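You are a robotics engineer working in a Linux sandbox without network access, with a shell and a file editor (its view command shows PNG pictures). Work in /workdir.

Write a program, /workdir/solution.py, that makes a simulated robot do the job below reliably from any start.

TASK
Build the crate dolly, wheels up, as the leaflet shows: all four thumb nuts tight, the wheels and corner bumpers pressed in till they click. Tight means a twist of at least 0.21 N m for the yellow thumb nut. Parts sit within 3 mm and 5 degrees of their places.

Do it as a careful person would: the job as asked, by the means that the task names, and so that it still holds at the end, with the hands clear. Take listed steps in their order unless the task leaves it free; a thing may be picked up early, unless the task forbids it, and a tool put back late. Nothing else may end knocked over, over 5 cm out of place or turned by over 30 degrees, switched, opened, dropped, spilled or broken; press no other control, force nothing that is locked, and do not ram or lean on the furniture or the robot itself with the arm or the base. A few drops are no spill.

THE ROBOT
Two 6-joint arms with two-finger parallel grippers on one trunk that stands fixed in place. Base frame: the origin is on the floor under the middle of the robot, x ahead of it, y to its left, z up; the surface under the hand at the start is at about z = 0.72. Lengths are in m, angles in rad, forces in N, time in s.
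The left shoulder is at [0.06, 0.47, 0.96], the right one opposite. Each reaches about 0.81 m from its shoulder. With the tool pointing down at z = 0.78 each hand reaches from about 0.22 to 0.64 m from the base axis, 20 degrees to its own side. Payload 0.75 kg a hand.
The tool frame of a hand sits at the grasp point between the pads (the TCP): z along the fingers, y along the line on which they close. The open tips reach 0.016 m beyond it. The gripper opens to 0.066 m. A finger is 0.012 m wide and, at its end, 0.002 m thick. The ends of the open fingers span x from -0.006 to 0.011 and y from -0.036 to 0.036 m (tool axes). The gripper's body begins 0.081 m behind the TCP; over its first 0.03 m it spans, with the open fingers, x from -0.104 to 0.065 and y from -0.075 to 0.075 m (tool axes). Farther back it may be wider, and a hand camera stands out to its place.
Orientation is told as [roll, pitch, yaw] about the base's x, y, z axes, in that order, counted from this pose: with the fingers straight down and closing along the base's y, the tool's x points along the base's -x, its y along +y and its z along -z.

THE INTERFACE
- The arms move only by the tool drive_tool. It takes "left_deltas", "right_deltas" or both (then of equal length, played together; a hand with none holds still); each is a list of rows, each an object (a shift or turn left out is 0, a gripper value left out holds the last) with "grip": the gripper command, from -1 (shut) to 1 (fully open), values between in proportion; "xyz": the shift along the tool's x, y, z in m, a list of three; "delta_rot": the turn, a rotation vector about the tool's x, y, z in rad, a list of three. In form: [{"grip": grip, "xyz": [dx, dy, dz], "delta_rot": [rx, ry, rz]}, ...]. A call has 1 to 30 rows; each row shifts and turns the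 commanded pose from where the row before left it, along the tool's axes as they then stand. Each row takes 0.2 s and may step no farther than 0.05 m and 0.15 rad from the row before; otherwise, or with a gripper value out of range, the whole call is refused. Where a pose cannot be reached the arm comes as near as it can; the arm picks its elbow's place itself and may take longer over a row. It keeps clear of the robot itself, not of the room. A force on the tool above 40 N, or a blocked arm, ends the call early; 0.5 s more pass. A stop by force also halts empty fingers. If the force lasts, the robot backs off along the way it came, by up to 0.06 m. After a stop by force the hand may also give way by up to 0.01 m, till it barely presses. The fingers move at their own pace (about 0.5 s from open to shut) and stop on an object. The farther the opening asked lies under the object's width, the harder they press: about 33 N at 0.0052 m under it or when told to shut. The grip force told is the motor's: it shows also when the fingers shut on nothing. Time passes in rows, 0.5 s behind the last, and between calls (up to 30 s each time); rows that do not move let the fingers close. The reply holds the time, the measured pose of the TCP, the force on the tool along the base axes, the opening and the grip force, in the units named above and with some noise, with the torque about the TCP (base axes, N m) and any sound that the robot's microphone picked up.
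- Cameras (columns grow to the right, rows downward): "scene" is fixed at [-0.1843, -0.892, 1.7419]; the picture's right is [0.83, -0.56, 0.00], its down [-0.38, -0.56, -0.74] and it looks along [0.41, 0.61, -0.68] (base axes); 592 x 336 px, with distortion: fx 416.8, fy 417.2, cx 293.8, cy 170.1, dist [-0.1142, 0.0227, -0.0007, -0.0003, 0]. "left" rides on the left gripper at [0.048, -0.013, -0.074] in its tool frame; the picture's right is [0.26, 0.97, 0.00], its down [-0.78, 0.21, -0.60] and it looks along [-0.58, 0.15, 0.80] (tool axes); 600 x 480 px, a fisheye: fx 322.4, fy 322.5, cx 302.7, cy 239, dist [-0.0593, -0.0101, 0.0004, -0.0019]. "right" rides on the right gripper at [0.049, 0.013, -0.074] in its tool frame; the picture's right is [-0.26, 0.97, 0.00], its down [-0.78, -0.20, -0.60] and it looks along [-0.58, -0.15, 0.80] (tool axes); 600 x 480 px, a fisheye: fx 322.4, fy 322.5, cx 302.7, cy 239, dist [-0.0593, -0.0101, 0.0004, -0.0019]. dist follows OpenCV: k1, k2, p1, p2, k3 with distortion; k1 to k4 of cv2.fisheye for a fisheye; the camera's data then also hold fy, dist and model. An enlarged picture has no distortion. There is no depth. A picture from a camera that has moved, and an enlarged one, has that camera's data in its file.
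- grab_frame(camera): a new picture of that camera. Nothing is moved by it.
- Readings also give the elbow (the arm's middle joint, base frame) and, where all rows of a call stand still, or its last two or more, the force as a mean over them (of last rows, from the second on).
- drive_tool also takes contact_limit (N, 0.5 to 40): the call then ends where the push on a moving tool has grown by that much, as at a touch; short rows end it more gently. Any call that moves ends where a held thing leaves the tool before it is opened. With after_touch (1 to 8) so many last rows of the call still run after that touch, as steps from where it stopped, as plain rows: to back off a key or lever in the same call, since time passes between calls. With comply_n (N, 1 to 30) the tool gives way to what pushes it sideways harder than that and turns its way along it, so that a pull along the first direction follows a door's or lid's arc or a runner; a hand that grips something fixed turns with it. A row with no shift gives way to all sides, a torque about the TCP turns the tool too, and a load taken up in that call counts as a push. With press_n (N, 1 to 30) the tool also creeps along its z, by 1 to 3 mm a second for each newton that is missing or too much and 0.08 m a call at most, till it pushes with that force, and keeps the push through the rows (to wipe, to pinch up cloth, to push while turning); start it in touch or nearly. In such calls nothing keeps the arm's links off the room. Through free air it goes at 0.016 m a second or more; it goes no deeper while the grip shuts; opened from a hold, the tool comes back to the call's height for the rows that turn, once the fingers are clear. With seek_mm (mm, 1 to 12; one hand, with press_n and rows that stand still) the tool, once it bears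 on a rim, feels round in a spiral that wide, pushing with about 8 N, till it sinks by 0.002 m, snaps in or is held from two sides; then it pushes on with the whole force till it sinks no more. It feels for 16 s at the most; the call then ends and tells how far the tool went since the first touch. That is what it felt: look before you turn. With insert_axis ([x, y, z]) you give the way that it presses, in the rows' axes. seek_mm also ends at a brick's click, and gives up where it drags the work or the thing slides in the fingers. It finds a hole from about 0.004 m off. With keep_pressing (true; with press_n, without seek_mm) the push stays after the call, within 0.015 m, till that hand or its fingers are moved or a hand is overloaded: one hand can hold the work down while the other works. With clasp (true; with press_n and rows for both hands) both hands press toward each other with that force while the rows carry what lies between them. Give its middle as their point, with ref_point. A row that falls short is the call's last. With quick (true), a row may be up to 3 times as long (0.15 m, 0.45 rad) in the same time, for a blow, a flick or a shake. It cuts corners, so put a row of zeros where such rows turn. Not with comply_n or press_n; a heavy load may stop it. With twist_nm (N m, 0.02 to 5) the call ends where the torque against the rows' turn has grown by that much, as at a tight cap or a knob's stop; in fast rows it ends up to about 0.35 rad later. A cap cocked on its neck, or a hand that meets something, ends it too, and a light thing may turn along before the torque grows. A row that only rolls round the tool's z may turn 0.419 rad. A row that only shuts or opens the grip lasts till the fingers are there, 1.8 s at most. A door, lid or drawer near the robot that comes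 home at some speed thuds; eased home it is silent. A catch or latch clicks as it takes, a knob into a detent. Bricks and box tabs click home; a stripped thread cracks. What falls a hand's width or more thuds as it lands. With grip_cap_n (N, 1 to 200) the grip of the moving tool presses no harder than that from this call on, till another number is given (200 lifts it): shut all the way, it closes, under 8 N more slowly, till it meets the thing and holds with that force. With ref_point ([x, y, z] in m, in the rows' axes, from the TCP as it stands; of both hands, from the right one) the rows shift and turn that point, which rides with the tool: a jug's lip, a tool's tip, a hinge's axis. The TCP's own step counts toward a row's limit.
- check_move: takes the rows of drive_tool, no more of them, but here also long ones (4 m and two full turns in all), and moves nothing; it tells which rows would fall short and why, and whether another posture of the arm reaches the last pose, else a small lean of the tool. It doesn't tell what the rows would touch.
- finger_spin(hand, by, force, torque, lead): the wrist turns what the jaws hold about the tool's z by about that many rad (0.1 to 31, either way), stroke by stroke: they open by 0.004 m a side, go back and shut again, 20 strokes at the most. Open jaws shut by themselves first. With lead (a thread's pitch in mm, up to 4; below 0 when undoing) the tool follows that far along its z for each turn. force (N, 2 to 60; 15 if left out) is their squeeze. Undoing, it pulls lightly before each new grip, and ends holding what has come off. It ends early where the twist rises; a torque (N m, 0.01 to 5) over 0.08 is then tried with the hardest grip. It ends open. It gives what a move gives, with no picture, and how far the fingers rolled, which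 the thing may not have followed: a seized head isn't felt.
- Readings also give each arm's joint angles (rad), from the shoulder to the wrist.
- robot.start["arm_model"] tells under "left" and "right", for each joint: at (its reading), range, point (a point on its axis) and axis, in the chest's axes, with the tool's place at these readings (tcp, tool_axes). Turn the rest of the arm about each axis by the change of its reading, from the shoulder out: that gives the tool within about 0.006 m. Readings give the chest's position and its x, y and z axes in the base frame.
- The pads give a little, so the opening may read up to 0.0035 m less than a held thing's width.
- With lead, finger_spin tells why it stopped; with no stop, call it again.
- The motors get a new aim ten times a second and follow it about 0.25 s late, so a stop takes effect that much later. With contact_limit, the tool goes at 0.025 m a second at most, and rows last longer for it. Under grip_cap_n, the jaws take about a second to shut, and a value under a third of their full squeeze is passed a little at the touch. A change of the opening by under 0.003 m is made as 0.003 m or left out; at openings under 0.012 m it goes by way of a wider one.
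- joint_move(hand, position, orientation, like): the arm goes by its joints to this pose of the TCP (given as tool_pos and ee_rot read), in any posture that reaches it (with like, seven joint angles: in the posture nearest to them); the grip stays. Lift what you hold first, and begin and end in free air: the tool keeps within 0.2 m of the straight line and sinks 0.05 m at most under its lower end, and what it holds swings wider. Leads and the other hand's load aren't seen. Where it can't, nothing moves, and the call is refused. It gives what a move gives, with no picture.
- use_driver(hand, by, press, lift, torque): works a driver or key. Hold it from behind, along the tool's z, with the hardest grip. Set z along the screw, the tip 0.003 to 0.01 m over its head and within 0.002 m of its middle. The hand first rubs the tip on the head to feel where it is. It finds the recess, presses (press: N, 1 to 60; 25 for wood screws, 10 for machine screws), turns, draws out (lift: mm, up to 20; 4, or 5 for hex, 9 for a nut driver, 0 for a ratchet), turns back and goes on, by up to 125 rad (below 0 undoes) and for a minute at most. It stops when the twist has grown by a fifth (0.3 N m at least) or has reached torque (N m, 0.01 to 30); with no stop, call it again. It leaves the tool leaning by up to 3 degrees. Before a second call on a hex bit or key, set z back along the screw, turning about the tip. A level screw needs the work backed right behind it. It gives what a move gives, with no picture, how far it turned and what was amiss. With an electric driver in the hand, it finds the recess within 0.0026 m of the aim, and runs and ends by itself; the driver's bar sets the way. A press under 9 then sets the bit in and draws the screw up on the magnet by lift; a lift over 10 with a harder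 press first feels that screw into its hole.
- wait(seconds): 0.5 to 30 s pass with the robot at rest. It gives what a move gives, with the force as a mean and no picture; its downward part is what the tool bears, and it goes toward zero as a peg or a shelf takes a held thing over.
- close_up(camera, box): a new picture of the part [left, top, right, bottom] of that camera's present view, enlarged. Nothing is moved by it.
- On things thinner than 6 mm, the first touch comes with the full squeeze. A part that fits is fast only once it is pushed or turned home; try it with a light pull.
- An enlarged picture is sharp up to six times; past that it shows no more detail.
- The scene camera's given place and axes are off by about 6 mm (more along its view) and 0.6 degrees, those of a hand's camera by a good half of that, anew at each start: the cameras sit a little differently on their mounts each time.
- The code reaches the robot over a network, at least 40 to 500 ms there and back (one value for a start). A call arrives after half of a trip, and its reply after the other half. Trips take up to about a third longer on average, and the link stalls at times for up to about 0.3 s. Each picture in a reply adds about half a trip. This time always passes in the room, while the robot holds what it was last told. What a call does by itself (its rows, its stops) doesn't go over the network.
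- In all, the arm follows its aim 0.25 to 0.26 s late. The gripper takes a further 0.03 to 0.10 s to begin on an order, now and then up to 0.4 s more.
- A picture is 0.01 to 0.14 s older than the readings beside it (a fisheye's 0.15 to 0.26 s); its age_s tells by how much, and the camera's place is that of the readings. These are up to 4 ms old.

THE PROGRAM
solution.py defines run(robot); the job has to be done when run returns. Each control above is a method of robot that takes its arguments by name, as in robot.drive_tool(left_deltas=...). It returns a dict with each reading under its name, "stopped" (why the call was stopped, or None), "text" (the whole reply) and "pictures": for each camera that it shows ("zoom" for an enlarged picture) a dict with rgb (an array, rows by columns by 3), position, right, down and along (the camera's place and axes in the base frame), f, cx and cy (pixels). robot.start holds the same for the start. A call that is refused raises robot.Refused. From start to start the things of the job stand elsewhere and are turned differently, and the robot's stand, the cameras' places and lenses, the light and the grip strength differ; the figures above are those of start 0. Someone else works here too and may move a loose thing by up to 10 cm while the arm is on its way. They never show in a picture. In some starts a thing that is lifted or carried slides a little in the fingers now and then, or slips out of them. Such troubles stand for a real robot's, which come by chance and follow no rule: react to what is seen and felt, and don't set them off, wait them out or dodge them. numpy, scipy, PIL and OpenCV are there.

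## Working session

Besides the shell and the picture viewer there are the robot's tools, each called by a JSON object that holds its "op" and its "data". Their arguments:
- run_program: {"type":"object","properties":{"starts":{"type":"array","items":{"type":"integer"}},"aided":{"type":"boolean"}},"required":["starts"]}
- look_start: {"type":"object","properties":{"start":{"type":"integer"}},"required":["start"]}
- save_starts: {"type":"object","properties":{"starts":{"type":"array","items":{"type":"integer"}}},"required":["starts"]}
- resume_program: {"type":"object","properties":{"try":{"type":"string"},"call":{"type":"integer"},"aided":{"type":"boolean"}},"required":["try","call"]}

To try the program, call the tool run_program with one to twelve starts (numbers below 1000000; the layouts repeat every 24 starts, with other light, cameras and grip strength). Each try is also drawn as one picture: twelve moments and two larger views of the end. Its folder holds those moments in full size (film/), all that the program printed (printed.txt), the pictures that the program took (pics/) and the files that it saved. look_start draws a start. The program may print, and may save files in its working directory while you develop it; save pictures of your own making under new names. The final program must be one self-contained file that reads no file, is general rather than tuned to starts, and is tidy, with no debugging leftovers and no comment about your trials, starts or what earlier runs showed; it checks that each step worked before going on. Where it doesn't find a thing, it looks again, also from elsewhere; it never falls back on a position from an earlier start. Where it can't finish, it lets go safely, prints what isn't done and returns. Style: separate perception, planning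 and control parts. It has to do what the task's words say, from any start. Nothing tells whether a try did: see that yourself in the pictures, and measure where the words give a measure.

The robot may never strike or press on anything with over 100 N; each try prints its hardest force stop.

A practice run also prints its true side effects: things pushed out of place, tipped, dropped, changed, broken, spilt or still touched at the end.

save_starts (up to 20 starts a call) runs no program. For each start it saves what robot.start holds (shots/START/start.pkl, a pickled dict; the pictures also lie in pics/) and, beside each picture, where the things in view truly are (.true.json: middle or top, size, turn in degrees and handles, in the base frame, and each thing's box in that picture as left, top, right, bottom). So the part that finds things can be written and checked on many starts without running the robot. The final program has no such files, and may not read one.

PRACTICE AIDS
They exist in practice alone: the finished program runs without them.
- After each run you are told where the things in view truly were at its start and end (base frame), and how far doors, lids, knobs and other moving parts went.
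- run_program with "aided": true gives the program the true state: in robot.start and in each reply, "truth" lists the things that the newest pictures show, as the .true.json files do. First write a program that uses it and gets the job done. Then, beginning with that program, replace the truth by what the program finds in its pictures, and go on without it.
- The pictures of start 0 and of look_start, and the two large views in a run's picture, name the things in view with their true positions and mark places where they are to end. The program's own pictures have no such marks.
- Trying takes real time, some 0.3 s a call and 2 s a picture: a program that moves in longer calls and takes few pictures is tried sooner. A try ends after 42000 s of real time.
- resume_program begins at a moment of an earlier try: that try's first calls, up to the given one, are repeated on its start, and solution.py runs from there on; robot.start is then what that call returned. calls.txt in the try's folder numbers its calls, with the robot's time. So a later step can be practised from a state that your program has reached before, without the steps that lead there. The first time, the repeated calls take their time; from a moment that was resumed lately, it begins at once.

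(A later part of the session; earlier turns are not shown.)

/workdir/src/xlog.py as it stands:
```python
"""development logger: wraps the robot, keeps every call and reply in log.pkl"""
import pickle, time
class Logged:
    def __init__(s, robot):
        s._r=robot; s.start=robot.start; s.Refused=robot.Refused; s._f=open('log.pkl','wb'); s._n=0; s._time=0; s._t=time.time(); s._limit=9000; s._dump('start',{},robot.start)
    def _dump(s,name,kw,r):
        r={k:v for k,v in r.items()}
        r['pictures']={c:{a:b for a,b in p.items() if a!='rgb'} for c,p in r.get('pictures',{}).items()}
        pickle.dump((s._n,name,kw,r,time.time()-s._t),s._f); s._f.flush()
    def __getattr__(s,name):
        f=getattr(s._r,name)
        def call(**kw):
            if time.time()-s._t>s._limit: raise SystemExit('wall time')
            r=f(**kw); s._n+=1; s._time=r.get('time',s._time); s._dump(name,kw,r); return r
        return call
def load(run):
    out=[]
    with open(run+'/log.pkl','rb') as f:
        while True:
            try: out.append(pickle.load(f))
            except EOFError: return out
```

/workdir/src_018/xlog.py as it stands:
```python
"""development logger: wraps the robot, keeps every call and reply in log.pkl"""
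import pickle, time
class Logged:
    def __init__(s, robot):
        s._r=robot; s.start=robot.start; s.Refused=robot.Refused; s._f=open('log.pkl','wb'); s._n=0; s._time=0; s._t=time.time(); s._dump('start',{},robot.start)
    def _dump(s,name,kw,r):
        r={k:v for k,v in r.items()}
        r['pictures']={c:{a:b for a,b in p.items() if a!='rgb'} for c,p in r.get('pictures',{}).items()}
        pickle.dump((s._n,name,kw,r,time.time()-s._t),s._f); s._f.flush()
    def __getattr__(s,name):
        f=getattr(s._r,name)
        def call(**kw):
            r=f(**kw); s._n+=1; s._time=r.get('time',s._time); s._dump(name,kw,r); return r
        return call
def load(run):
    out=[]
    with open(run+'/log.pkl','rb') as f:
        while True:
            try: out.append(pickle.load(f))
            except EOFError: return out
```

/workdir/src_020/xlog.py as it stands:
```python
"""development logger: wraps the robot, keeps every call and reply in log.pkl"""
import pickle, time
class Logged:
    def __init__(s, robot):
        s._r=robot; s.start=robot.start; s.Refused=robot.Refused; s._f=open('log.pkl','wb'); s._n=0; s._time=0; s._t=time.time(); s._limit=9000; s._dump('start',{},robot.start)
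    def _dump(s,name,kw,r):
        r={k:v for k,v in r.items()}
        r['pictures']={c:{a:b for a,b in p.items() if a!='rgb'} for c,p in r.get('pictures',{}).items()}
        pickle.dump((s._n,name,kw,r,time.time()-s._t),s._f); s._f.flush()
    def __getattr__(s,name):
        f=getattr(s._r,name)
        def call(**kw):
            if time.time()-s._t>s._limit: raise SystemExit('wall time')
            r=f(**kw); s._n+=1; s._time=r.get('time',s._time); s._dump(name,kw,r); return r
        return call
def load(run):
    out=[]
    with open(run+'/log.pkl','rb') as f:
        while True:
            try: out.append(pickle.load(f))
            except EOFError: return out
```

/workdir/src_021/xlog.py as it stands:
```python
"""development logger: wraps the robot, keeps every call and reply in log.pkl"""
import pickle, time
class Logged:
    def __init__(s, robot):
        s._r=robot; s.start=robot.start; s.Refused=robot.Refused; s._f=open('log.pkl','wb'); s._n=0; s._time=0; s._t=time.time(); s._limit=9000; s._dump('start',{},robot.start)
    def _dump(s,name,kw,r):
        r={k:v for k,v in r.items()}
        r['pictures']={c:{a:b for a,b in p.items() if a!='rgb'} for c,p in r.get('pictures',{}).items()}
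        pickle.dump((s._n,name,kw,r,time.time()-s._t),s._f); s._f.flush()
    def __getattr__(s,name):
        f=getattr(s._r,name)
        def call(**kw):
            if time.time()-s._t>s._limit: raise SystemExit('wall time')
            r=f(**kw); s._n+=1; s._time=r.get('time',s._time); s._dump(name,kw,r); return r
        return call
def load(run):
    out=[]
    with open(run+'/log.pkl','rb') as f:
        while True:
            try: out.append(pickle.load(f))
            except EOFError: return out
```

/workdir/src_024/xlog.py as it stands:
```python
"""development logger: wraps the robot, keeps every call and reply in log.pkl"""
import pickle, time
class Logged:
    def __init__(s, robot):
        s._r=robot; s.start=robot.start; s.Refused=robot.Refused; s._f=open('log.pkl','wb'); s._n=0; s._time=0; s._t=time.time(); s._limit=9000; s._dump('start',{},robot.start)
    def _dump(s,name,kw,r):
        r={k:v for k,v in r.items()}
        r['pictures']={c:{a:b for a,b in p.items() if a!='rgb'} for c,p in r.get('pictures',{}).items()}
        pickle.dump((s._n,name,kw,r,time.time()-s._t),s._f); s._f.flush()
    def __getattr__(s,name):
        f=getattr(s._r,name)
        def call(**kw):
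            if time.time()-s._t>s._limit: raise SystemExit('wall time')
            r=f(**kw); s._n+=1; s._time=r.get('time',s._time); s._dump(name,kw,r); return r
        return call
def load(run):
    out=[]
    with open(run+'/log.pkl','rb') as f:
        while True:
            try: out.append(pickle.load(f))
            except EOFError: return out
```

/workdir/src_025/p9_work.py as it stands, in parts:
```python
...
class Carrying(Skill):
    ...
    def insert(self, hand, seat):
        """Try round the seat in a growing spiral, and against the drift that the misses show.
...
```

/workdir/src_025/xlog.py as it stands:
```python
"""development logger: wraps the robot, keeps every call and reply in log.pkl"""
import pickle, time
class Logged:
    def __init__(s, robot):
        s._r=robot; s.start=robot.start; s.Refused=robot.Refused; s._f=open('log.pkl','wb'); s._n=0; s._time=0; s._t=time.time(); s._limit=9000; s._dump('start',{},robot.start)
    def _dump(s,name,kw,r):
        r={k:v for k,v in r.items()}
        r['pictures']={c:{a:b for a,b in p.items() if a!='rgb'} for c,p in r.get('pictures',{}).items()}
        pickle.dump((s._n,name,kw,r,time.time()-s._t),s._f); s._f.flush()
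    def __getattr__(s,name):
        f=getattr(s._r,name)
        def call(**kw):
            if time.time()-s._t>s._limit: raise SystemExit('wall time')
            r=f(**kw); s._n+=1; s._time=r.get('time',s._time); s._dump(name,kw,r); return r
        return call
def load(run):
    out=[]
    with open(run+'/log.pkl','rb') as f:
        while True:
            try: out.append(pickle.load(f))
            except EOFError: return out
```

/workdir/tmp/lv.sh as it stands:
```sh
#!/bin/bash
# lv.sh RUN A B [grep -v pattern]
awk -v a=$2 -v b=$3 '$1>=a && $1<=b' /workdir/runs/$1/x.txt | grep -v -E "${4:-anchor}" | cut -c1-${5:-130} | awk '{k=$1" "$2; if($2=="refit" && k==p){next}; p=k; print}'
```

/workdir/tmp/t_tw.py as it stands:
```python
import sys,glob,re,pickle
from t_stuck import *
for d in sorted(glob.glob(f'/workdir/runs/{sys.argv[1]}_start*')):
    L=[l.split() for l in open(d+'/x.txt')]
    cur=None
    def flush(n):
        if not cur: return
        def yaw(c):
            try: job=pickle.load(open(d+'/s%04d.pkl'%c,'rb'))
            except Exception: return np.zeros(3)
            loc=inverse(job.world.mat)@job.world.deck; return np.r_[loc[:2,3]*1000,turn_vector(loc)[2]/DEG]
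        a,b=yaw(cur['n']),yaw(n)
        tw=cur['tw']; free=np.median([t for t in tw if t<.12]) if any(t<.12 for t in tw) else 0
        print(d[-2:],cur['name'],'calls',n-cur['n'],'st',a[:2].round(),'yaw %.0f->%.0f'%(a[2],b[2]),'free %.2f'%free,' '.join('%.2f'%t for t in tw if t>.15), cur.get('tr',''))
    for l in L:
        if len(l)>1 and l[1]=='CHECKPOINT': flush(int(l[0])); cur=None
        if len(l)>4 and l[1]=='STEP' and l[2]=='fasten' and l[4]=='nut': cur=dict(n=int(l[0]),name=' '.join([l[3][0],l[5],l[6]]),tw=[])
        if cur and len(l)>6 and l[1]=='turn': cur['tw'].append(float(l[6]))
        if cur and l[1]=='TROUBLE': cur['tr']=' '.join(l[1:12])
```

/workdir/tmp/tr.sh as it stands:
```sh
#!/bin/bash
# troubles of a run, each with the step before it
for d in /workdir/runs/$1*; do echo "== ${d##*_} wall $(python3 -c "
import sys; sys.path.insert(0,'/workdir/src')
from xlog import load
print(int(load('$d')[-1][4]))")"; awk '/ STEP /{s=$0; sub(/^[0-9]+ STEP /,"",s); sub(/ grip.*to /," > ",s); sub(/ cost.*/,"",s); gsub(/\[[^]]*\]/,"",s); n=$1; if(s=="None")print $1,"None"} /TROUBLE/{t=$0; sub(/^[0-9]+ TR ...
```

```bash
cd /workdir; bash tmp/tr.sh 025 | cut -c1-200; cd tmp; python3 t_tw.py 025 | cut -c1-220; for s in 96 97 98 99 100 101 102 103 104 105 106 107; do echo $s $(grep "deck at" ../runs/025_start$s/x.txt | tail -1); done
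```

```text
== start100 wall 4945
94-99 carry left fork  > far left | the fork is no longer there 
99 SEARCH fork 0
== start101 wall 4072
36 SEARCH nut 0
== start102 wall 3983
36 SEARCH fork 0
1025-1029 carry right bumper  > far right | the bumper is no longer there 
1029 SEARCH bumper 0
1196-1221 carry right bumper  > near right | the near right bumper is not on its seat 
1221 SEARCH bumper 0
== start103 wall 4306
1099-1104 carry left bumper  > far left | the bumper is no longer there 
1104 SEARCH bumper 0
== start104 wall 3900
== start105 wall 4024
178-190 carry right fork  > near right | S:the held thing left the tool; the comman
190 SEARCH fork 0
== start106 wall 3786
36 SEARCH wheel 0
943-958 fasten right wheel near right | the near right wheel has not clicked 
973-998 carry left wheel  > near left | the wheel has slid too far in the hand 
== start107 wall 4906
28 FORGET wheel [412.7 561.8 745.2]
170-195 carry left fork  > far left | the fork has slid too far in the hand 
1037-1042 carry right bumper  > far right | the bumper is no longer there 
1042 SEARCH bumper 0
== start96 wall 4034
703-707 carry right nut  > far right | the nut is no longer there 
707 SEARCH nut 0
== start97 wall 4700
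== start98 wall 4401
36 SEARCH wheel 0
81-166 carry right brace  > far | the far brace does not go on 
== start99 wall 5092
195-199 carry right fork  > far right | the fork is no longer there 
199 SEARCH fork 0
918-933 carry right wheel  > near right | the wheel has slid too far in the hand 
00 r near right calls 116 st [40. -0.] yaw -0->0 free 0.03 0.16 0.32 0.28 0.36 0.42 0.46 
00 l near left calls 104 st [41.  1.] yaw -0->0 free 0.04 0.39 0.30 0.27 0.40 0.38 0.42 
00 r far right calls 97 st [-50. -11.] yaw 0->2 free 0.04 0.24 0.25 0.34 0.37 0.37 0.45 0.56 
00 l far left calls 100 st [-44.  -9.] yaw 3->2 free 0.03 0.26 0.38 0.40 0.28 0.38 0.45 
01 l far left calls 108 st [-92.  22.] yaw 0->-0 free 0.04 0.23 0.31 0.35 0.31 0.38 0.42 0.51 
01 r near right calls 118 st [-88.  21.] yaw -0->1 free 0.06 0.24 0.32 0.38 0.36 0.37 0.26 0.20 0.34 0.43 
01 l near left calls 106 st [-85.  21.] yaw 0->-1 free 0.04 0.36 0.37 0.50 
01 r far right calls 108 st [-93. -53.] yaw -0->-0 free 0.06 0.21 0.21 0.29 0.37 0.29 0.24 0.18 0.41 0.46 0.44 
02 r far right calls 100 st [-92. -10.] yaw -0->1 free 0.03 0.20 0.20 0.25 0.32 0.32 0.35 0.44 0.46 
02 r near right calls 108 st [-90.  -9.] yaw 1->1 free 0.03 0.16 0.20 0.49 
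02 r near left calls 93 st [-89.  -9.] yaw 0->-0 free 0.06 0.18 0.39 0.43 0.42 
02 r far left calls 118 st [-89.  -7.] yaw -1->-1 free 0.04 0.23 0.21 0.16 0.46 0.35 0.34 0.25 0.23 0.29 0.41 0.48 
03 l far left calls 104 st [-92.   2.] yaw 0->0 free 0.02 0.16 0.35 0.28 0.36 0.42 0.44 
03 r near right calls 109 st [-93.   3.] yaw 0->1 free 0.05 0.19 0.28 0.21 0.36 0.34 0.48 
03 l near left calls 99 st [-91.   5.] yaw 0->0 free 0.01 0.18 0.30 0.41 0.44 0.56 
03 r far right calls 130 st [-72. -56.] yaw 0->-0 free 0.04 0.27 0.37 0.40 0.36 0.27 0.46 0.34 0.26 0.16 0.32 0.22 0.31 0.18 0.26 0.31 
04 r far right calls 94 st [-92.  56.] yaw 0->-1 free 0.08 0.23 0.31 0.32 0.29 0.25 0.37 0.43 0.55 
04 l near left calls 115 st [-93.  55.] yaw -1->-2 free 0.03 0.21 0.24 0.27 0.36 0.37 0.46 0.50 
04 r near right calls 115 st [-89.  52.] yaw -2->-2 free 0.02 0.17 0.34 0.30 0.39 0.47 0.53 
04 r far left calls 98 st [-93. -54.] yaw 0->-2 free 0.07 0.30 0.38 0.48 0.54 
05 r near right calls 117 st [40. -0.] yaw -0->1 free 0.06 0.26 0.30 0.31 0.42 0.47 
05 l near left calls 122 st [41. -1.] yaw 1->1 free 0.04 0.21 0.18 0.29 0.36 0.34 0.46 0.48 
05 r far right calls 96 st [-70.   3.] yaw -1->-0 free 0.04 0.17 0.28 0.31 0.38 0.44 0.53 
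05 l far left calls 105 st [-65.   4.] yaw 0->-1 free 0.05 0.33 0.37 0.42 0.52 
06 r near left calls 113 st [-93.   8.] yaw 0->-5 free 0.02 0.25 0.28 0.25 0.36 0.44 0.44 
06 r far right calls 97 st [-92.  13.] yaw -5->-4 free 0.05 0.20 0.23 0.35 0.40 0.21 0.21 0.41 0.47 
06 r near right calls 114 st [-85.  14.] yaw -4->-3 free 0.02 0.19 0.36 0.30 0.49 
06 r far left calls 88 st [-94. -58.] yaw -0->-0 free 0.04 0.25 0.30 0.39 0.46 0.53 
07 r near right calls 100 st [40.  0.] yaw 0->0 free 0.06 0.26 0.40 0.55 
07 l near left calls 126 st [43. -2.] yaw 0->0 free 0.05 0.40 0.46 0.35 0.21 0.25 0.44 
07 r far right calls 110 st [-50.  27.] yaw -1->0 free 0.04 0.16 0.37 0.41 0.48 
07 l far left calls 111 st [-42.  24.] yaw 0->-1 free 0.04 0.28 0.32 0.35 0.44 0.42 
96 l near left calls 118 st [41.  1.] yaw 0->-0 free 0.04 0.40 0.37 0.27 0.24 0.18 0.39 0.52 
96 r near right calls 112 st [43. -0.] yaw -0->-0 free 0.04 0.22 0.22 0.23 0.23 0.32 0.40 0.52 
96 l far left calls 104 st [-49.  20.] yaw 0->0 free 0.04 0.17 0.17 0.18 0.44 0.49 
96 r far right calls 93 st [-46.  19.] yaw -0->1 free 0.07 0.16 0.26 0.26 0.29 0.39 0.51 
97 r far right calls 112 st [41. -1.] yaw -0->2 free 0.04 0.26 0.28 0.34 0.45 0.45 
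97 r near left calls 107 st [48.  5.] yaw 2->2 free 0.03 0.29 0.32 0.38 0.43 0.32 0.21 0.24 0.45 
97 r near right calls 111 st [47.  7.] yaw 2->2 free 0.01 0.39 0.42 0.61 
97 l far left calls 106 st [-47.  58.] yaw 1->-1 free 0.03 0.34 0.41 0.48 0.45 
98 l far left calls 120 st [-50.  10.] yaw 1->0 free 0.05 0.20 0.44 0.45 
98 r far right calls 113 st [-49.  11.] yaw -0->1 free 0.03 0.25 0.47 0.42 
98 r near right calls 102 st [-47.  10.] yaw 1->1 free 0.01 0.21 0.29 0.33 0.36 0.17 0.36 0.47 0.51 
98 l near left calls 110 st [-44.   8.] yaw 1->1 free 0.01 0.30 0.38 0.31 0.32 0.22 0.21 0.37 0.44 0.46 
99 r far right calls 126 st [-96. -23.] yaw -0->-0 free 0.03 0.27 0.32 0.39 0.37 0.35 0.42 0.49 
99 l far left calls 115 st [-92. -23.] yaw -0->-0 free 0.05 0.16 0.30 0.40 0.47 0.53 
99 l near left calls 111 st [-92. -23.] yaw -0->-1 free 0.04 0.18 0.32 0.16 0.27 0.40 0.45 0.50 
99 r near right calls 110 st [-89. -24.] yaw -1->-2 free 0.04 0.16 0.23 0.27 0.28 0.44 0.35 0.47 
96 1101 deck at [ 0.6 1. -0.2 -2.1 -0.8 -2.7] from [38.7 -0.5]
97 1148 deck at [ 1.4 -0.5 -0.5 -1.8 -4.2 -9.3] from [39.3 -0.6]
98 1187 deck at [ 0.7 1.9 0.2 -1.2 1.2 -0.2] from [39.8 -1. ]
99 1197 deck at [-0.9 -0.4 0.2 -0.4 -0.2 3.4] from [39.2 1. ]
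100 1138 deck at [-0.2 -0.4 -0.7 -0.7 -5.6 4.6] from [40. 0.6]
101 1214 deck at [-0.7 -1.2 0. -0.7 0.5 2.6] from [40.4 -0.6]
102 1161 deck at [ 0.6 2.3 0.1 -0.7 -0.8 8.8] from [39. -1.3]
103 1182 deck at [-0.3 0.7 -0.3 -2.2 -5. 6.4] from [39.2 0.5]
104 1218 deck at [-0.8 0.6 -0. -1.6 -0.3 8.4] from [40.1 -0.4]
105 1078 deck at [ 2. 1.1 -0.3 -1.2 -2.4 8. ] from [39.2 -0.9]
106 1236 deck at [ 0.4 -0.3 -0.1 -0.8 -0.2 -4.4] from [40.6 -0.6]
107 1115 deck at [ 2.3 -2. -0.4 0.9 -3.4 3.2] from [38.8 -0.5]
```

View /workdir/runs/025_start107/film.png

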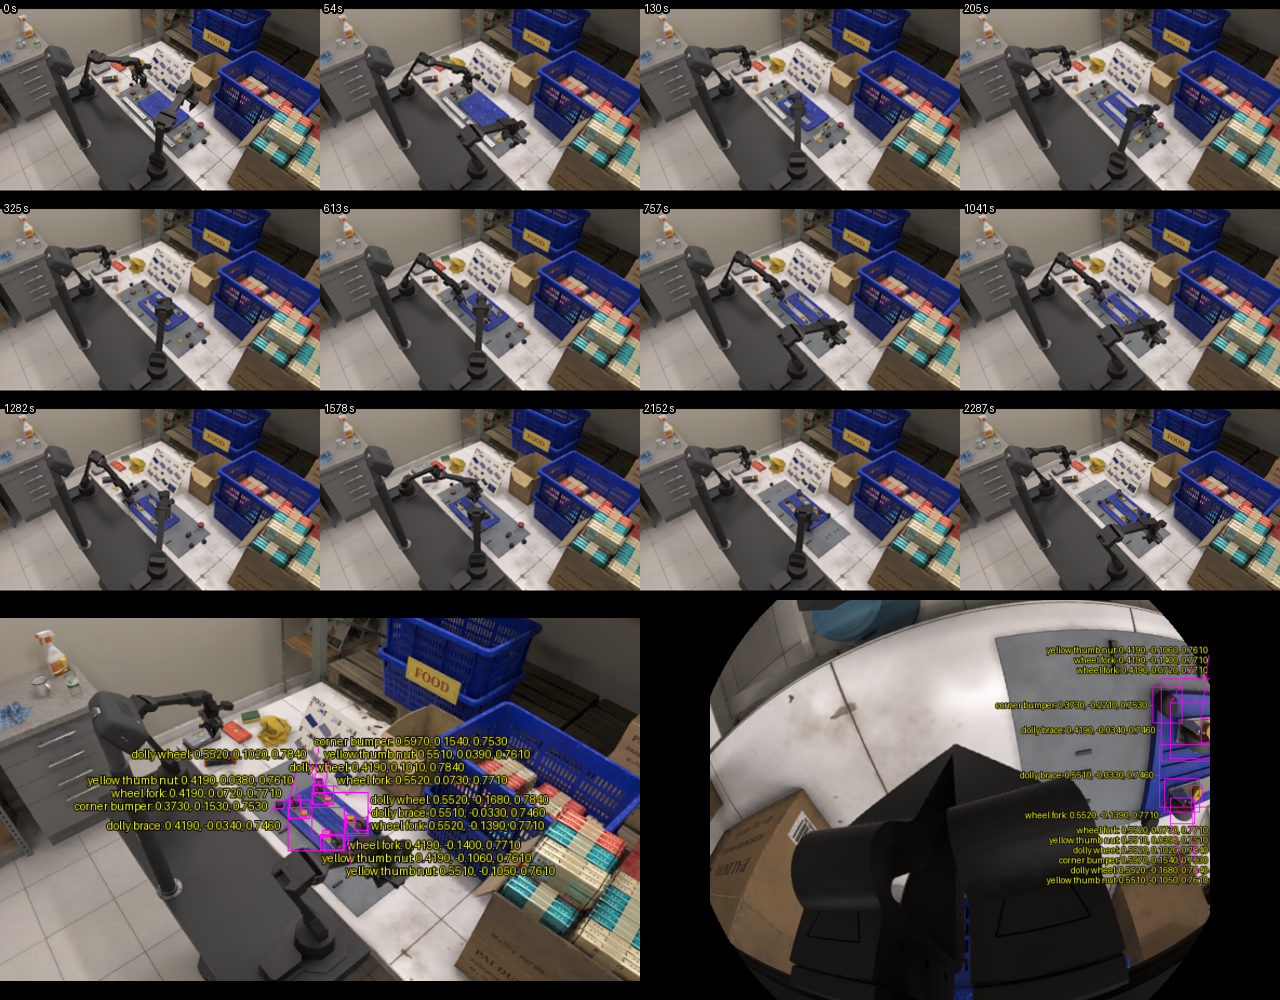

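```bash
cd /workdir/tmp; cat > t_heard.py <<'EOF'
import sys,glob; sys.path.insert(0,'/workdir/src')
from xlog import load
import numpy as np, collections
for d in sorted(glob.glob('/workdir/runs/%s_*'%sys.argv[1])):
    H=collections.defaultdict(list); F=(0,0)
    for n,name,kw,r,t in load(d):
        if r.get('heard'): H[str(r['heard'])[:40]].append(n)
        for s in('left','right'):
            if s+'_contact_force' in r: F=max(F,(round(float(np.linalg.norm(r[s+'_contact_force']))),n))
    print(d[-8:],'maxF',F,{k:(len(v) if k=='snap' else v) for k,v in H.items()})
EOF
python3 t_heard.py 025; ls ../runs/025_start107 | grep -v '^o[0-9]\|^s[0-9]'; head -5 ../runs/025_start107/calls.txt; grep -c . ../runs/025_start107/calls.txt; grep -i -m3 'snap\|heard' ../runs/025_start107/calls.txt
```

```text
start100 maxF (25, 127) {'snap': 8}
start101 maxF (30, 1139) {'snap': 8}
start102 maxF (24, 1128) {'snap': 8}
start103 maxF (25, 842) {'snap': 8}
start104 maxF (28, 1185) {'snap': 8}
start105 maxF (27, 853) {'snap': 8}
start106 maxF (31, 1123) {'snap': 8}
start107 maxF (28, 1201) {'snap': 8}
_start96 maxF (26, 97) {'snap': 8}
_start97 maxF (29, 382) {'snap': 8}
_start98 maxF (27, 143) {'snap': 8}
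_start99 maxF (25, 986) {'snap': 8}
calls.txt
film
film.png
log.pkl
pics
printed.txt
solution.py
x.txt
1 1.2 s joint_move
2 2.4 s joint_move
3 7.2 s drive_tool
4 10.5 s drive_tool
5 10.9 s grab_frame
1205
```

```bash
cd /workdir/tmp; bash lv.sh 025_start98 81 200 'anchor\|lower' 150 | head -120
```

```text
81   anchor deck 0.62 1069 [ 0.2  0.   0.1  1.5 -2.5  0.6] 
81   anchor mat 0.76 101 [ 0.1  0.2 -0.3  0.3 -1.1 -0.7] 
81   refit brace 0.91 253 [-0.2 -1.1  0.5  5.7 -2.   2.1]
81   verify brace near [1.1 0.5 6.4]
81 CHECKPOINT t=168 cpu=30
81 STEP carry right brace [-133.7  172.4    7.1] grip 9 cost 3.8 to far
83 go right 9 [304.7 120.  797.8] lean 32 q [11.4  9.  11.3  2.7  6.4 -7.2] miss [ 3.4 -2.7 -3.6 -6.3  7.3 -8.9]
85   anchor deck 0.62 323 [ 2.3  3.3  0.3  2.2 -4.2 -8.2] doubt 2
85   anchor mat 0.88 108 [ 0.1  0.1  0.3  0.9  2.5 -1.8] 
85   refit brace 0.76 178 [-0.8  0.4  3.4  0.9 -0.7 -4. ]
87   anchor deck 0.59 229 [ 0.6  1.1  0.1 -0.2 -2.3 -0.2] 
87   anchor mat 0.84 79 [ 0.  -0.2 -0.  -0.3  1.7 -1.7] 
87   refit brace 0.65 226 [ 0.1  1.7 -0.2 -1.2  0.2 -0.9]
90   at grip [-0.3  0.5  0.6  1.1 -1.3 -0.2]
91   gripped 39.60 27.50
93 go right 12 [547.5 -47.4 806.8] lean 31 q [  6.   10.8   7.5   4.2  10.9 -11.8] miss [ 1.4  4.9  4.2 12.7 -7.  -1.5]
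96   anchor deck 0.59 366 [ 1.   0.3  1.1 -0.2 -6.4 -0.6] 
96   refit brace 0.57 200 [ 0.1 -1.6  0.4  4.8 -1.8  2.6]
98   anchor deck 0.73 444 [ 0.1 -0.  -0.1 -3.8  4.7  5.8] 
98   refit brace 0.57 196 [ 0.1 -0.   0.1 -0.5  1.4 -1.1]
101   lined up [ 0.1 -0.4  1.   2.2  4.1 -6.6]
102   lower 20.50 lag 5.56 [-12.6  -8.3   5. ]
103   anchor deck 0.76 444 [ 0.4  0.5 -0.1 -0.4  2.5  1. ] 
103   refit brace 0.56 199 [ 0.  -0.  -0.  -3.2  2.9 -0.9]
103   down [ 2.6 26.4  7. ] [-12.6  -8.3   5. ]
103   MISS 0 offset [0. 0. 0.] drift [-0. -0. -0.] landing [ 0.7  2.5 26.4]
105   anchor deck 0.73 432 [ 0.2  0.5 -0.1 -0.9  1.3 -0.4] 
105   refit brace 0.55 201 [-0.   0.   0.1  1.6  2.   0.6]
108   lined up [-0.5  0.2 -0.6 -0.3  1.6 -0.8]
109   lower 20.50 lag 6.01 [-8.7 -7.1  5.4]
110   anchor deck 0.79 408 [-0.   0.6  0.1 -1.   1.1 -0.3] 
110   refit brace 0.59 197 [ 0.1 -0.  -0.1 -5.   2.5 -1.3]
110   down [ 2.5 26.5  6.1] [-8.7 -7.1  5.4]
110   MISS 1 offset [-0.5  0.5  0. ] drift [0.3 1.  0. ] landing [ 1.5  2.  26.5]
112   anchor deck 0.77 446 [ 0.   0.5 -0.1 -1.2  0.3 -0.9] 
112   refit brace 0.59 198 [-0.   0.  -0.  -0.5  0.   0.5]
118   lined up [ 0.1  0.8  1.7  6.4 -5.  -0.9]
119   lower 20.50 lag 5.60 [-0.1 -0.9  3.4]
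120   anchor deck 0.77 436 [-0.   0.8  0.2 -0.3  0.4 -1. ] 
120   refit brace 0.54 201 [ 0.   1.  -0.  -1.7  4.1 -0.8]
120   down [ 0.5 26.   3.6] [-0.1 -0.9  3.4]
120   MISS 2 offset [ 0.1 -1.   0. ] drift [1.1 1.5 0. ] landing [ 0.5  0.1 26. ]
122   anchor deck 0.66 384 [-0.2  1.1 -0.1 -1.  -0.3  1.6] 
122   refit brace 0.58 197 [-0.  -1.   0.   0.5 -0.9  0.8]
128   lined up [ 0.  -2.1 -2.1 -3.3  1.1 -3. ]
130   anchor deck 0.75 444 [ 0.2  0.1  0.3 -1.2  0.1 -0.7] 
130   refit brace 0.57 198 [-0.  -0.   0.   2.5 -3.2 -0.3]
136   lined up [ 1.9 -0.7  1.8  1.4 -6.1 -0.9]
137   lower 20.50 lag 5.94 [-12.9  -9.5   7.5]
138   anchor deck 0.74 437 [ 0.1  0.7  0.2 -0.5  0.1 -0.6] 
138   refit brace 0.59 189 [-0.   0.  -0.1 -5.4 -4.2 -0. ]
138   down [ 3.1 26.5  6. ] [-12.9  -9.5   7.5]
138   MISS 4 offset [-1.4 -0.2  0. ] drift [1.3 1.5 0. ] landing [-3.   0.9 26.5]
140   anchor deck 0.77 427 [-0.   0.5  0.1  0.   0.7 -0.1] 
140   refit brace 0.57 187 [ 0.   0.  -0.   0.4 -4.2  0.2]
144   lined up [-0.1  0.3  0.5 -0.4 -2.   2.2]
145   lower 20.50 lag 5.57 [-12.3  -9.4   4.3]
146   anchor deck 0.76 431 [-0.1  0.4 -0.  -0.7 -0.1 -0.2] 
146   refit brace 0.59 191 [ 0.  -0.   0.1  0.9  4.1 -0.4]
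146   down [ 1.7 26.6  9.1] [-12.3  -9.4   4.3]
146   MISS 5 offset [ 1.3 -0.8  0. ] drift [0.6 1.5 0. ] landing [ 1.7 -0.3 26.6]
148   anchor deck 0.75 445 [ 0.   0.2 -0.  -0.7 -0.3 -0.1] 
148   refit brace 0.57 190 [-0.   0.  -0.   0.1 -1.   0.3]
154   lined up [-0.2  0.8  0.3  1.8 -0.3  0.2]
155   lower 20.50 lag 5.97 [-10.9  -7.9   5.3]
156   anchor deck 0.76 433 [0.2 0.5 0.2 0.4 0.3 0.4] 
156   refit brace 0.59 188 [ 0.   0.  -0.  -1.3 -4.1 -0.4]
156   down [ 2.2 26.5 12.3] [-10.9  -7.9   5.3]
156   MISS 6 offset [-0.4  1.7  0. ] drift [0.7 1.5 0. ] landing [-0.2  2.2 26.5]
158   anchor deck 0.73 456 [-0.2  0.1 -0.  -0.2  0.3 -0.8] 
158   refit brace 0.58 190 [ 0.  -0.   0.   1.9 -0.5 -0. ]
164   lined up [-0.6 -0.7 -1.6 -0.5  2.6 -0.8]
165   lower 20.50 lag 5.83 [-11.5  -8.7   9.6]
166   anchor deck 0.76 446 [ 0.2  0.5  0.1 -0.8  0.1 -0.5] 
166   refit brace 0.58 190 [-0.  -0.1 -0.1 -0.6 -8.  -0.3]
166   down [ 2.2 26.4 17.2] [-11.5  -8.7   9.6]
166   MISS 7 offset [-0.9 -1.6  0. ] drift [0.8 1.5 0. ] landing [-1.8 -1.2 26.4]
166 TROUBLE the far brace does not go on 
166 CHECKPOINT t=278 cpu=39
167 go right 8 [471.1 -43.2 810.7] lean 31 q [  6.9   8.3  12.3   5.    8.6 -12.4] miss [ 2.6 -0.4  1.2  5.2 -2.3 -4. ]
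168   anchor deck 0.68 152 [ -2.3   1.1  -0.4  -2.4 -10.6  -0.4] doubt 2
168   anchor mat 0.64 88 [ 0.4  1.  -0.3  2.   0.9 -7.7] 
168   refit brace 0.59 195 [ 0.1  0.  -0.1 -1.3  0.1 -2.1]
173   anchor deck 0.68 486 [ 0.5 -1.1  0.1  1.1 -2.  -0.1] 
173   anchor mat 0.68 105 [-0.2  0.7 -0.7 -0.5  1.7 -5.3] 
173   refit brace 0.84 184 [-0.7  2.7  0.   0.9 -2.3  4. ]
173 CHECKPOINT t=290 cpu=40
173 STEP Shift(station=(-0.05, 0.011), pitch=8)
174 go right 20 [ 305.  -500.   955.7] lean 0 q [-1.  -3.  22.4 -0.9 12.2 -1. ] miss [ 0.  -0.7 -2.4  3.2  8.5  1.7]
176 go left 15 [370.  166.7 804.2] lean 8 q [-8.4  4.7 18.2  1.6  7.4 -9.5] miss [ 1.6  1.4 -0.7 -3.3  2.7 -0.3]
177   anchor deck 0.75 339 [ 1.5 -3.6 -0.2  3.7 -7.2 -4.6] doubt 2
177   anchor mat 0.77 117 [-0.7  1.7 -0.5 -0.5  1.1  1.5] 
179   anchor deck 0.69 300 [ 0.5 -0.4  0.5 -1.3 -5.7 -1.6] 
179   anchor mat 0.76 89 [-0.2  0.6 -0.5  0.4  0.   0.1] 
185 go right 14 [ 375.6 -211.   806.3] lean 8 q [ 7.6  4.1 19.3 -2.4  7.3  8.5] miss [ 0.7 -2.7 -2.   0.6 -2.  -0.5]
186   anchor deck 0.69 380 [-1.8  0.6 -2.5  2.7  2.  -3.9] 
186   anchor mat 0.75 94 [ 0.9 -0.   0.3  0.4 -3.2  3.1] 
188   anchor deck 0.75 327 [-0.2  0.4 -0.3  1.7  0.5  0.2] 
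188   anchor mat 0.72 76 [-0.1 -0.1  0.2 -0.3 -0.6  0.8] 
194   pegs [11.299999999999999, 11.299999999999999]
195   lead [38.5  1.1] [(array([ 3.2, -0.8,  4. , -3.6, -3.6,  5.8]), array([  1.1,  -3.5, -10.3])), (array([  4.6,  -1.2,   4.4,   0.5, -11.2,  -4.5]
196   lead [-47.4  11.1] [(array([-0.8, -0.2,  2.3, -3.1,  0.8,  4. ]), array([ 7. , -9.9, -9.1])), (array([ 1.1, -1.2,  2.6,  3.6, -3.7,  6.9]), arra
197   lead [-49.3  10.6] [(array([-0.5,  0.5,  2.3, -3.2,  1.1, -3. ]), array([  7.4,  -8.5, -11. ])), (array([ 0.6, -0.4,  2.5,  3.8, -3.7,  6.1]), a
198   lead [-51.9  10.4] [(array([ 2.7,  1.2, -1.9, -4.9, -2.2,  0.1]), array([-3.6,  0.9, 18.4])), (array([ 3. , -0.5, -1.4,  1.2, -5.5,  0.1]), arra
```

```bash
cd /workdir/tmp; bash lv.sh 025_start102 1196 1260 'anchor mat' 150 | head -80
```

```text
1196 CHECKPOINT t=1944 cpu=143
1196 STEP carry right bumper [ 159.1 -402.3   -0.7] grip 7 cost 1.5 to near right
1198 go left 22 [305.  500.  955.7] lean 0 q [ 1.1 -3.1 22.4 -0.2 11.8  1.5] miss [-1.1  0.1 -1.2 -2.8 -0.2 -2.8]
1199 go right 23 [ 658.7 -526.3  790.2] lean 12 q [-1.7 10.2  8.3  1.8 12.3 21. ] miss [ 1.3  3.1  0.8  5.4 -1.6  4.5]
1200   refit bumper 0.96 74 [-0.6  0.3 -0.8  5.3  7.7 -0.2]
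1202   refit bumper 0.97 82 [  0.2  -0.1   0.8   2.  -16.7   0.1]
1205   at grip [-0.1  0.6  0.7  0.4 -0.5 -1.5]
1206   gripped 31.70 26.90
1208 go right 25 [ 434.9 -304.5  807.3] lean 12 q [ 4.4  5.6 16.6 -0.8 11.8 -3.6] miss [ 0.4 -1.4  0.6  1.1 -5.   2.9]
1209   anchor deck 0.54 653 [ 0.7 -0.  -1.   2.3  4.9  2.5] 
1209   refit bumper 0.85 64 [ -0.3  -0.5   0.2  16.4 -11.4   0.9]
1211   anchor deck 0.44 668 [-0.3 -0.4  0.3 -0.6  1.3 -2.9] 
1211   refit bumper 0.88 67 [-0.1 -0.   0.2 -4.3  6.7 -0.4]
1212   lined up [-0.3 -0.5  0.3  3.3 -3.   2.5]
1213   lower 7.30 lag 3.75 [0.4 1.4 9.5]
1214 STOP ['stopped in row 3 (right hand): it sank and bears again, or is held from two sides; the commanded pose is now the measured one']
1215   SEEK -2.87 [ 0.1 -0.2] [ 0.3 -0.7 -2.8]
1216   lower 2.15 lag 2.19 [-4.6 -2.4  5.6]
1217   lower -3.00 lag 7.14 [-9.5 -3.6 16.6]
1218   anchor deck 0.43 593 [-0.  -0.2  0.6 -5.2  0.2 -0.1] 
1218   refit bumper 0.51 68 [ -0.5  -0.5   1.5 -42.   30.6   0.4]
1218   down [ 0.1  4.8 45.2] [-9.5 -3.6 16.6]
1221   anchor deck 0.47 1115 [ 0.  -0.1 -0.4  1.8 -0.4 -0.5] 
1221   refit bumper 0.64 65 [ -0.3   0.2   5.9 -10.5   5.3  -0.4]
1221   verify bumper near right [ 0.4  5.9 11.7]
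1221 TROUBLE the near right bumper is not on its seat 
1221 CHECKPOINT t=1990 cpu=146
1221 SEARCH bumper 0
1223 go right 7 [ 413.4 -326.3  872.2] lean 0 q [ 3.7  2.4 19.2 -0.  10.4  1.4] miss [ 0.7  1.2 -0.6 -0.7 -1.1 -1.4]
1224   anchor deck 0.47 610 [-1.4 -1.8  0.2  0.3  0.4  1.6] 
1224 ADMIT bumper 0.74 [ 431.5 -308.5  745.7] tilt 0 []
1224 CHECKPOINT t=1995 cpu=147
1224 STEP carry right bumper [-111.1 -185.8    3.8] grip 0 cost 1.0 to near right
1226 go right 10 [ 433.9 -303.9  811.3] lean 0 q [ 4.   4.3 18.5 -0.1  9.2 -6.8] miss [ 1.   1.  -1.1  1.4 -3.6  0.5]
1227   anchor deck 0.55 1094 [ 0.3 -0.6 -0.1 -4.   1.2 -1.8] 
1227   refit bumper 0.87 74 [  -0.3   -0.2    0.4 -111.9  112.9    9.5]
1229   anchor deck 0.50 1009 [ 0.1  0.2 -0.1 -2.8 -1.1  0.2] 
1229   refit bumper 0.87 88 [-0.2 -0.2  0.4 -9.3 -0.6 -0.1]
1232   at grip [-0.3 -0.6  0.4  2.8  4.4  3.3]
1233   gripped 35.10 27.60
1235 go right 4 [ 434.8 -305.3  807.2] lean 0 q [ 4.   4.4 18.5 -0.1  9.  -4.3] miss [ 0.6  0.4 -0.2  0.7 -2.3 -4.9]
1236   anchor deck 0.51 617 [-0.7 -0.7  0.5 -0.1  4.8 -2.8] 
1236   refit bumper 0.74 73 [ -0.6  -0.7   0.  -13.7  15.8   0.1]
1238   anchor deck 0.49 623 [-0.3 -0.2  0.2 -2.9  1.8 -2.4] 
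1238   refit bumper 0.82 69 [ 0.1  0.  -0.1  2.6  1.2  0.1]
1242   lined up [ 0.2 -0.3 -0.  -2.2 -2.1 -2.5]
1243   lower 7.30 lag 4.58 [-2.4 -1.  12.1]
1244 STOP ['stopped in row 3 (right hand): it sank and bears again, or is held from two sides; the commanded pose is now the measured one']
1245   SEEK -2.22 [2.2 2. ] [-0.8 -0.4 -0.2]
1246   lower 2.15 lag 2.97 [-10.   -3.9   9.8]
1247   lower -3.00 lag 7.32 [-11.6  -4.1  19. ]
1248   anchor deck 0.40 571 [-1.1 -1.7 -0.7  2.  -1.1 -1.8] 
1248   refit bumper 0.30 73 [-0.7 -1.1 -0.1 -5.7  4.5  0.5]
1248   SWUNG [  4.4  -0.1  -3.5   7.8 446.4  -1.7]
1249   down [  0.5  25.6 444.8] [ 0.2 -0.6 -5.4]
1249   MISS 0 offset [0. 0. 0.] drift [-0. -0. -0.] landing [ 0.5  0.2 25.6]
1251   anchor deck 0.56 401 [0.5 1.  0.3 7.8 3.8 1.8] 
1251   refit bumper 0.74 66 [-0.   0.1  0.1 -1.6 -1.5 -0.2]
1256   lined up [ 0.4  0.4  0.3 -0.2 -3.1  3.3]
1257   lower 7.30 lag 0.82 [ 0.  -0.2  3.9]
1258   lower 2.15 lag 0.09 [-1.4 -2.   4.8]
1259   lower -3.00 lag 3.46 [-10.1  -4.8  14.3]
1260   anchor deck 0.55 461 [ 1.9  0.5  0.5  4.5 -1.2  6.7] 
1260   refit bumper 0.67 71 [-0.1 -0.1 -0.  -6.1  3.5 -0.3]
1260   down [0.1 0.1 7.5] [-10.1  -4.8  14.3]
```

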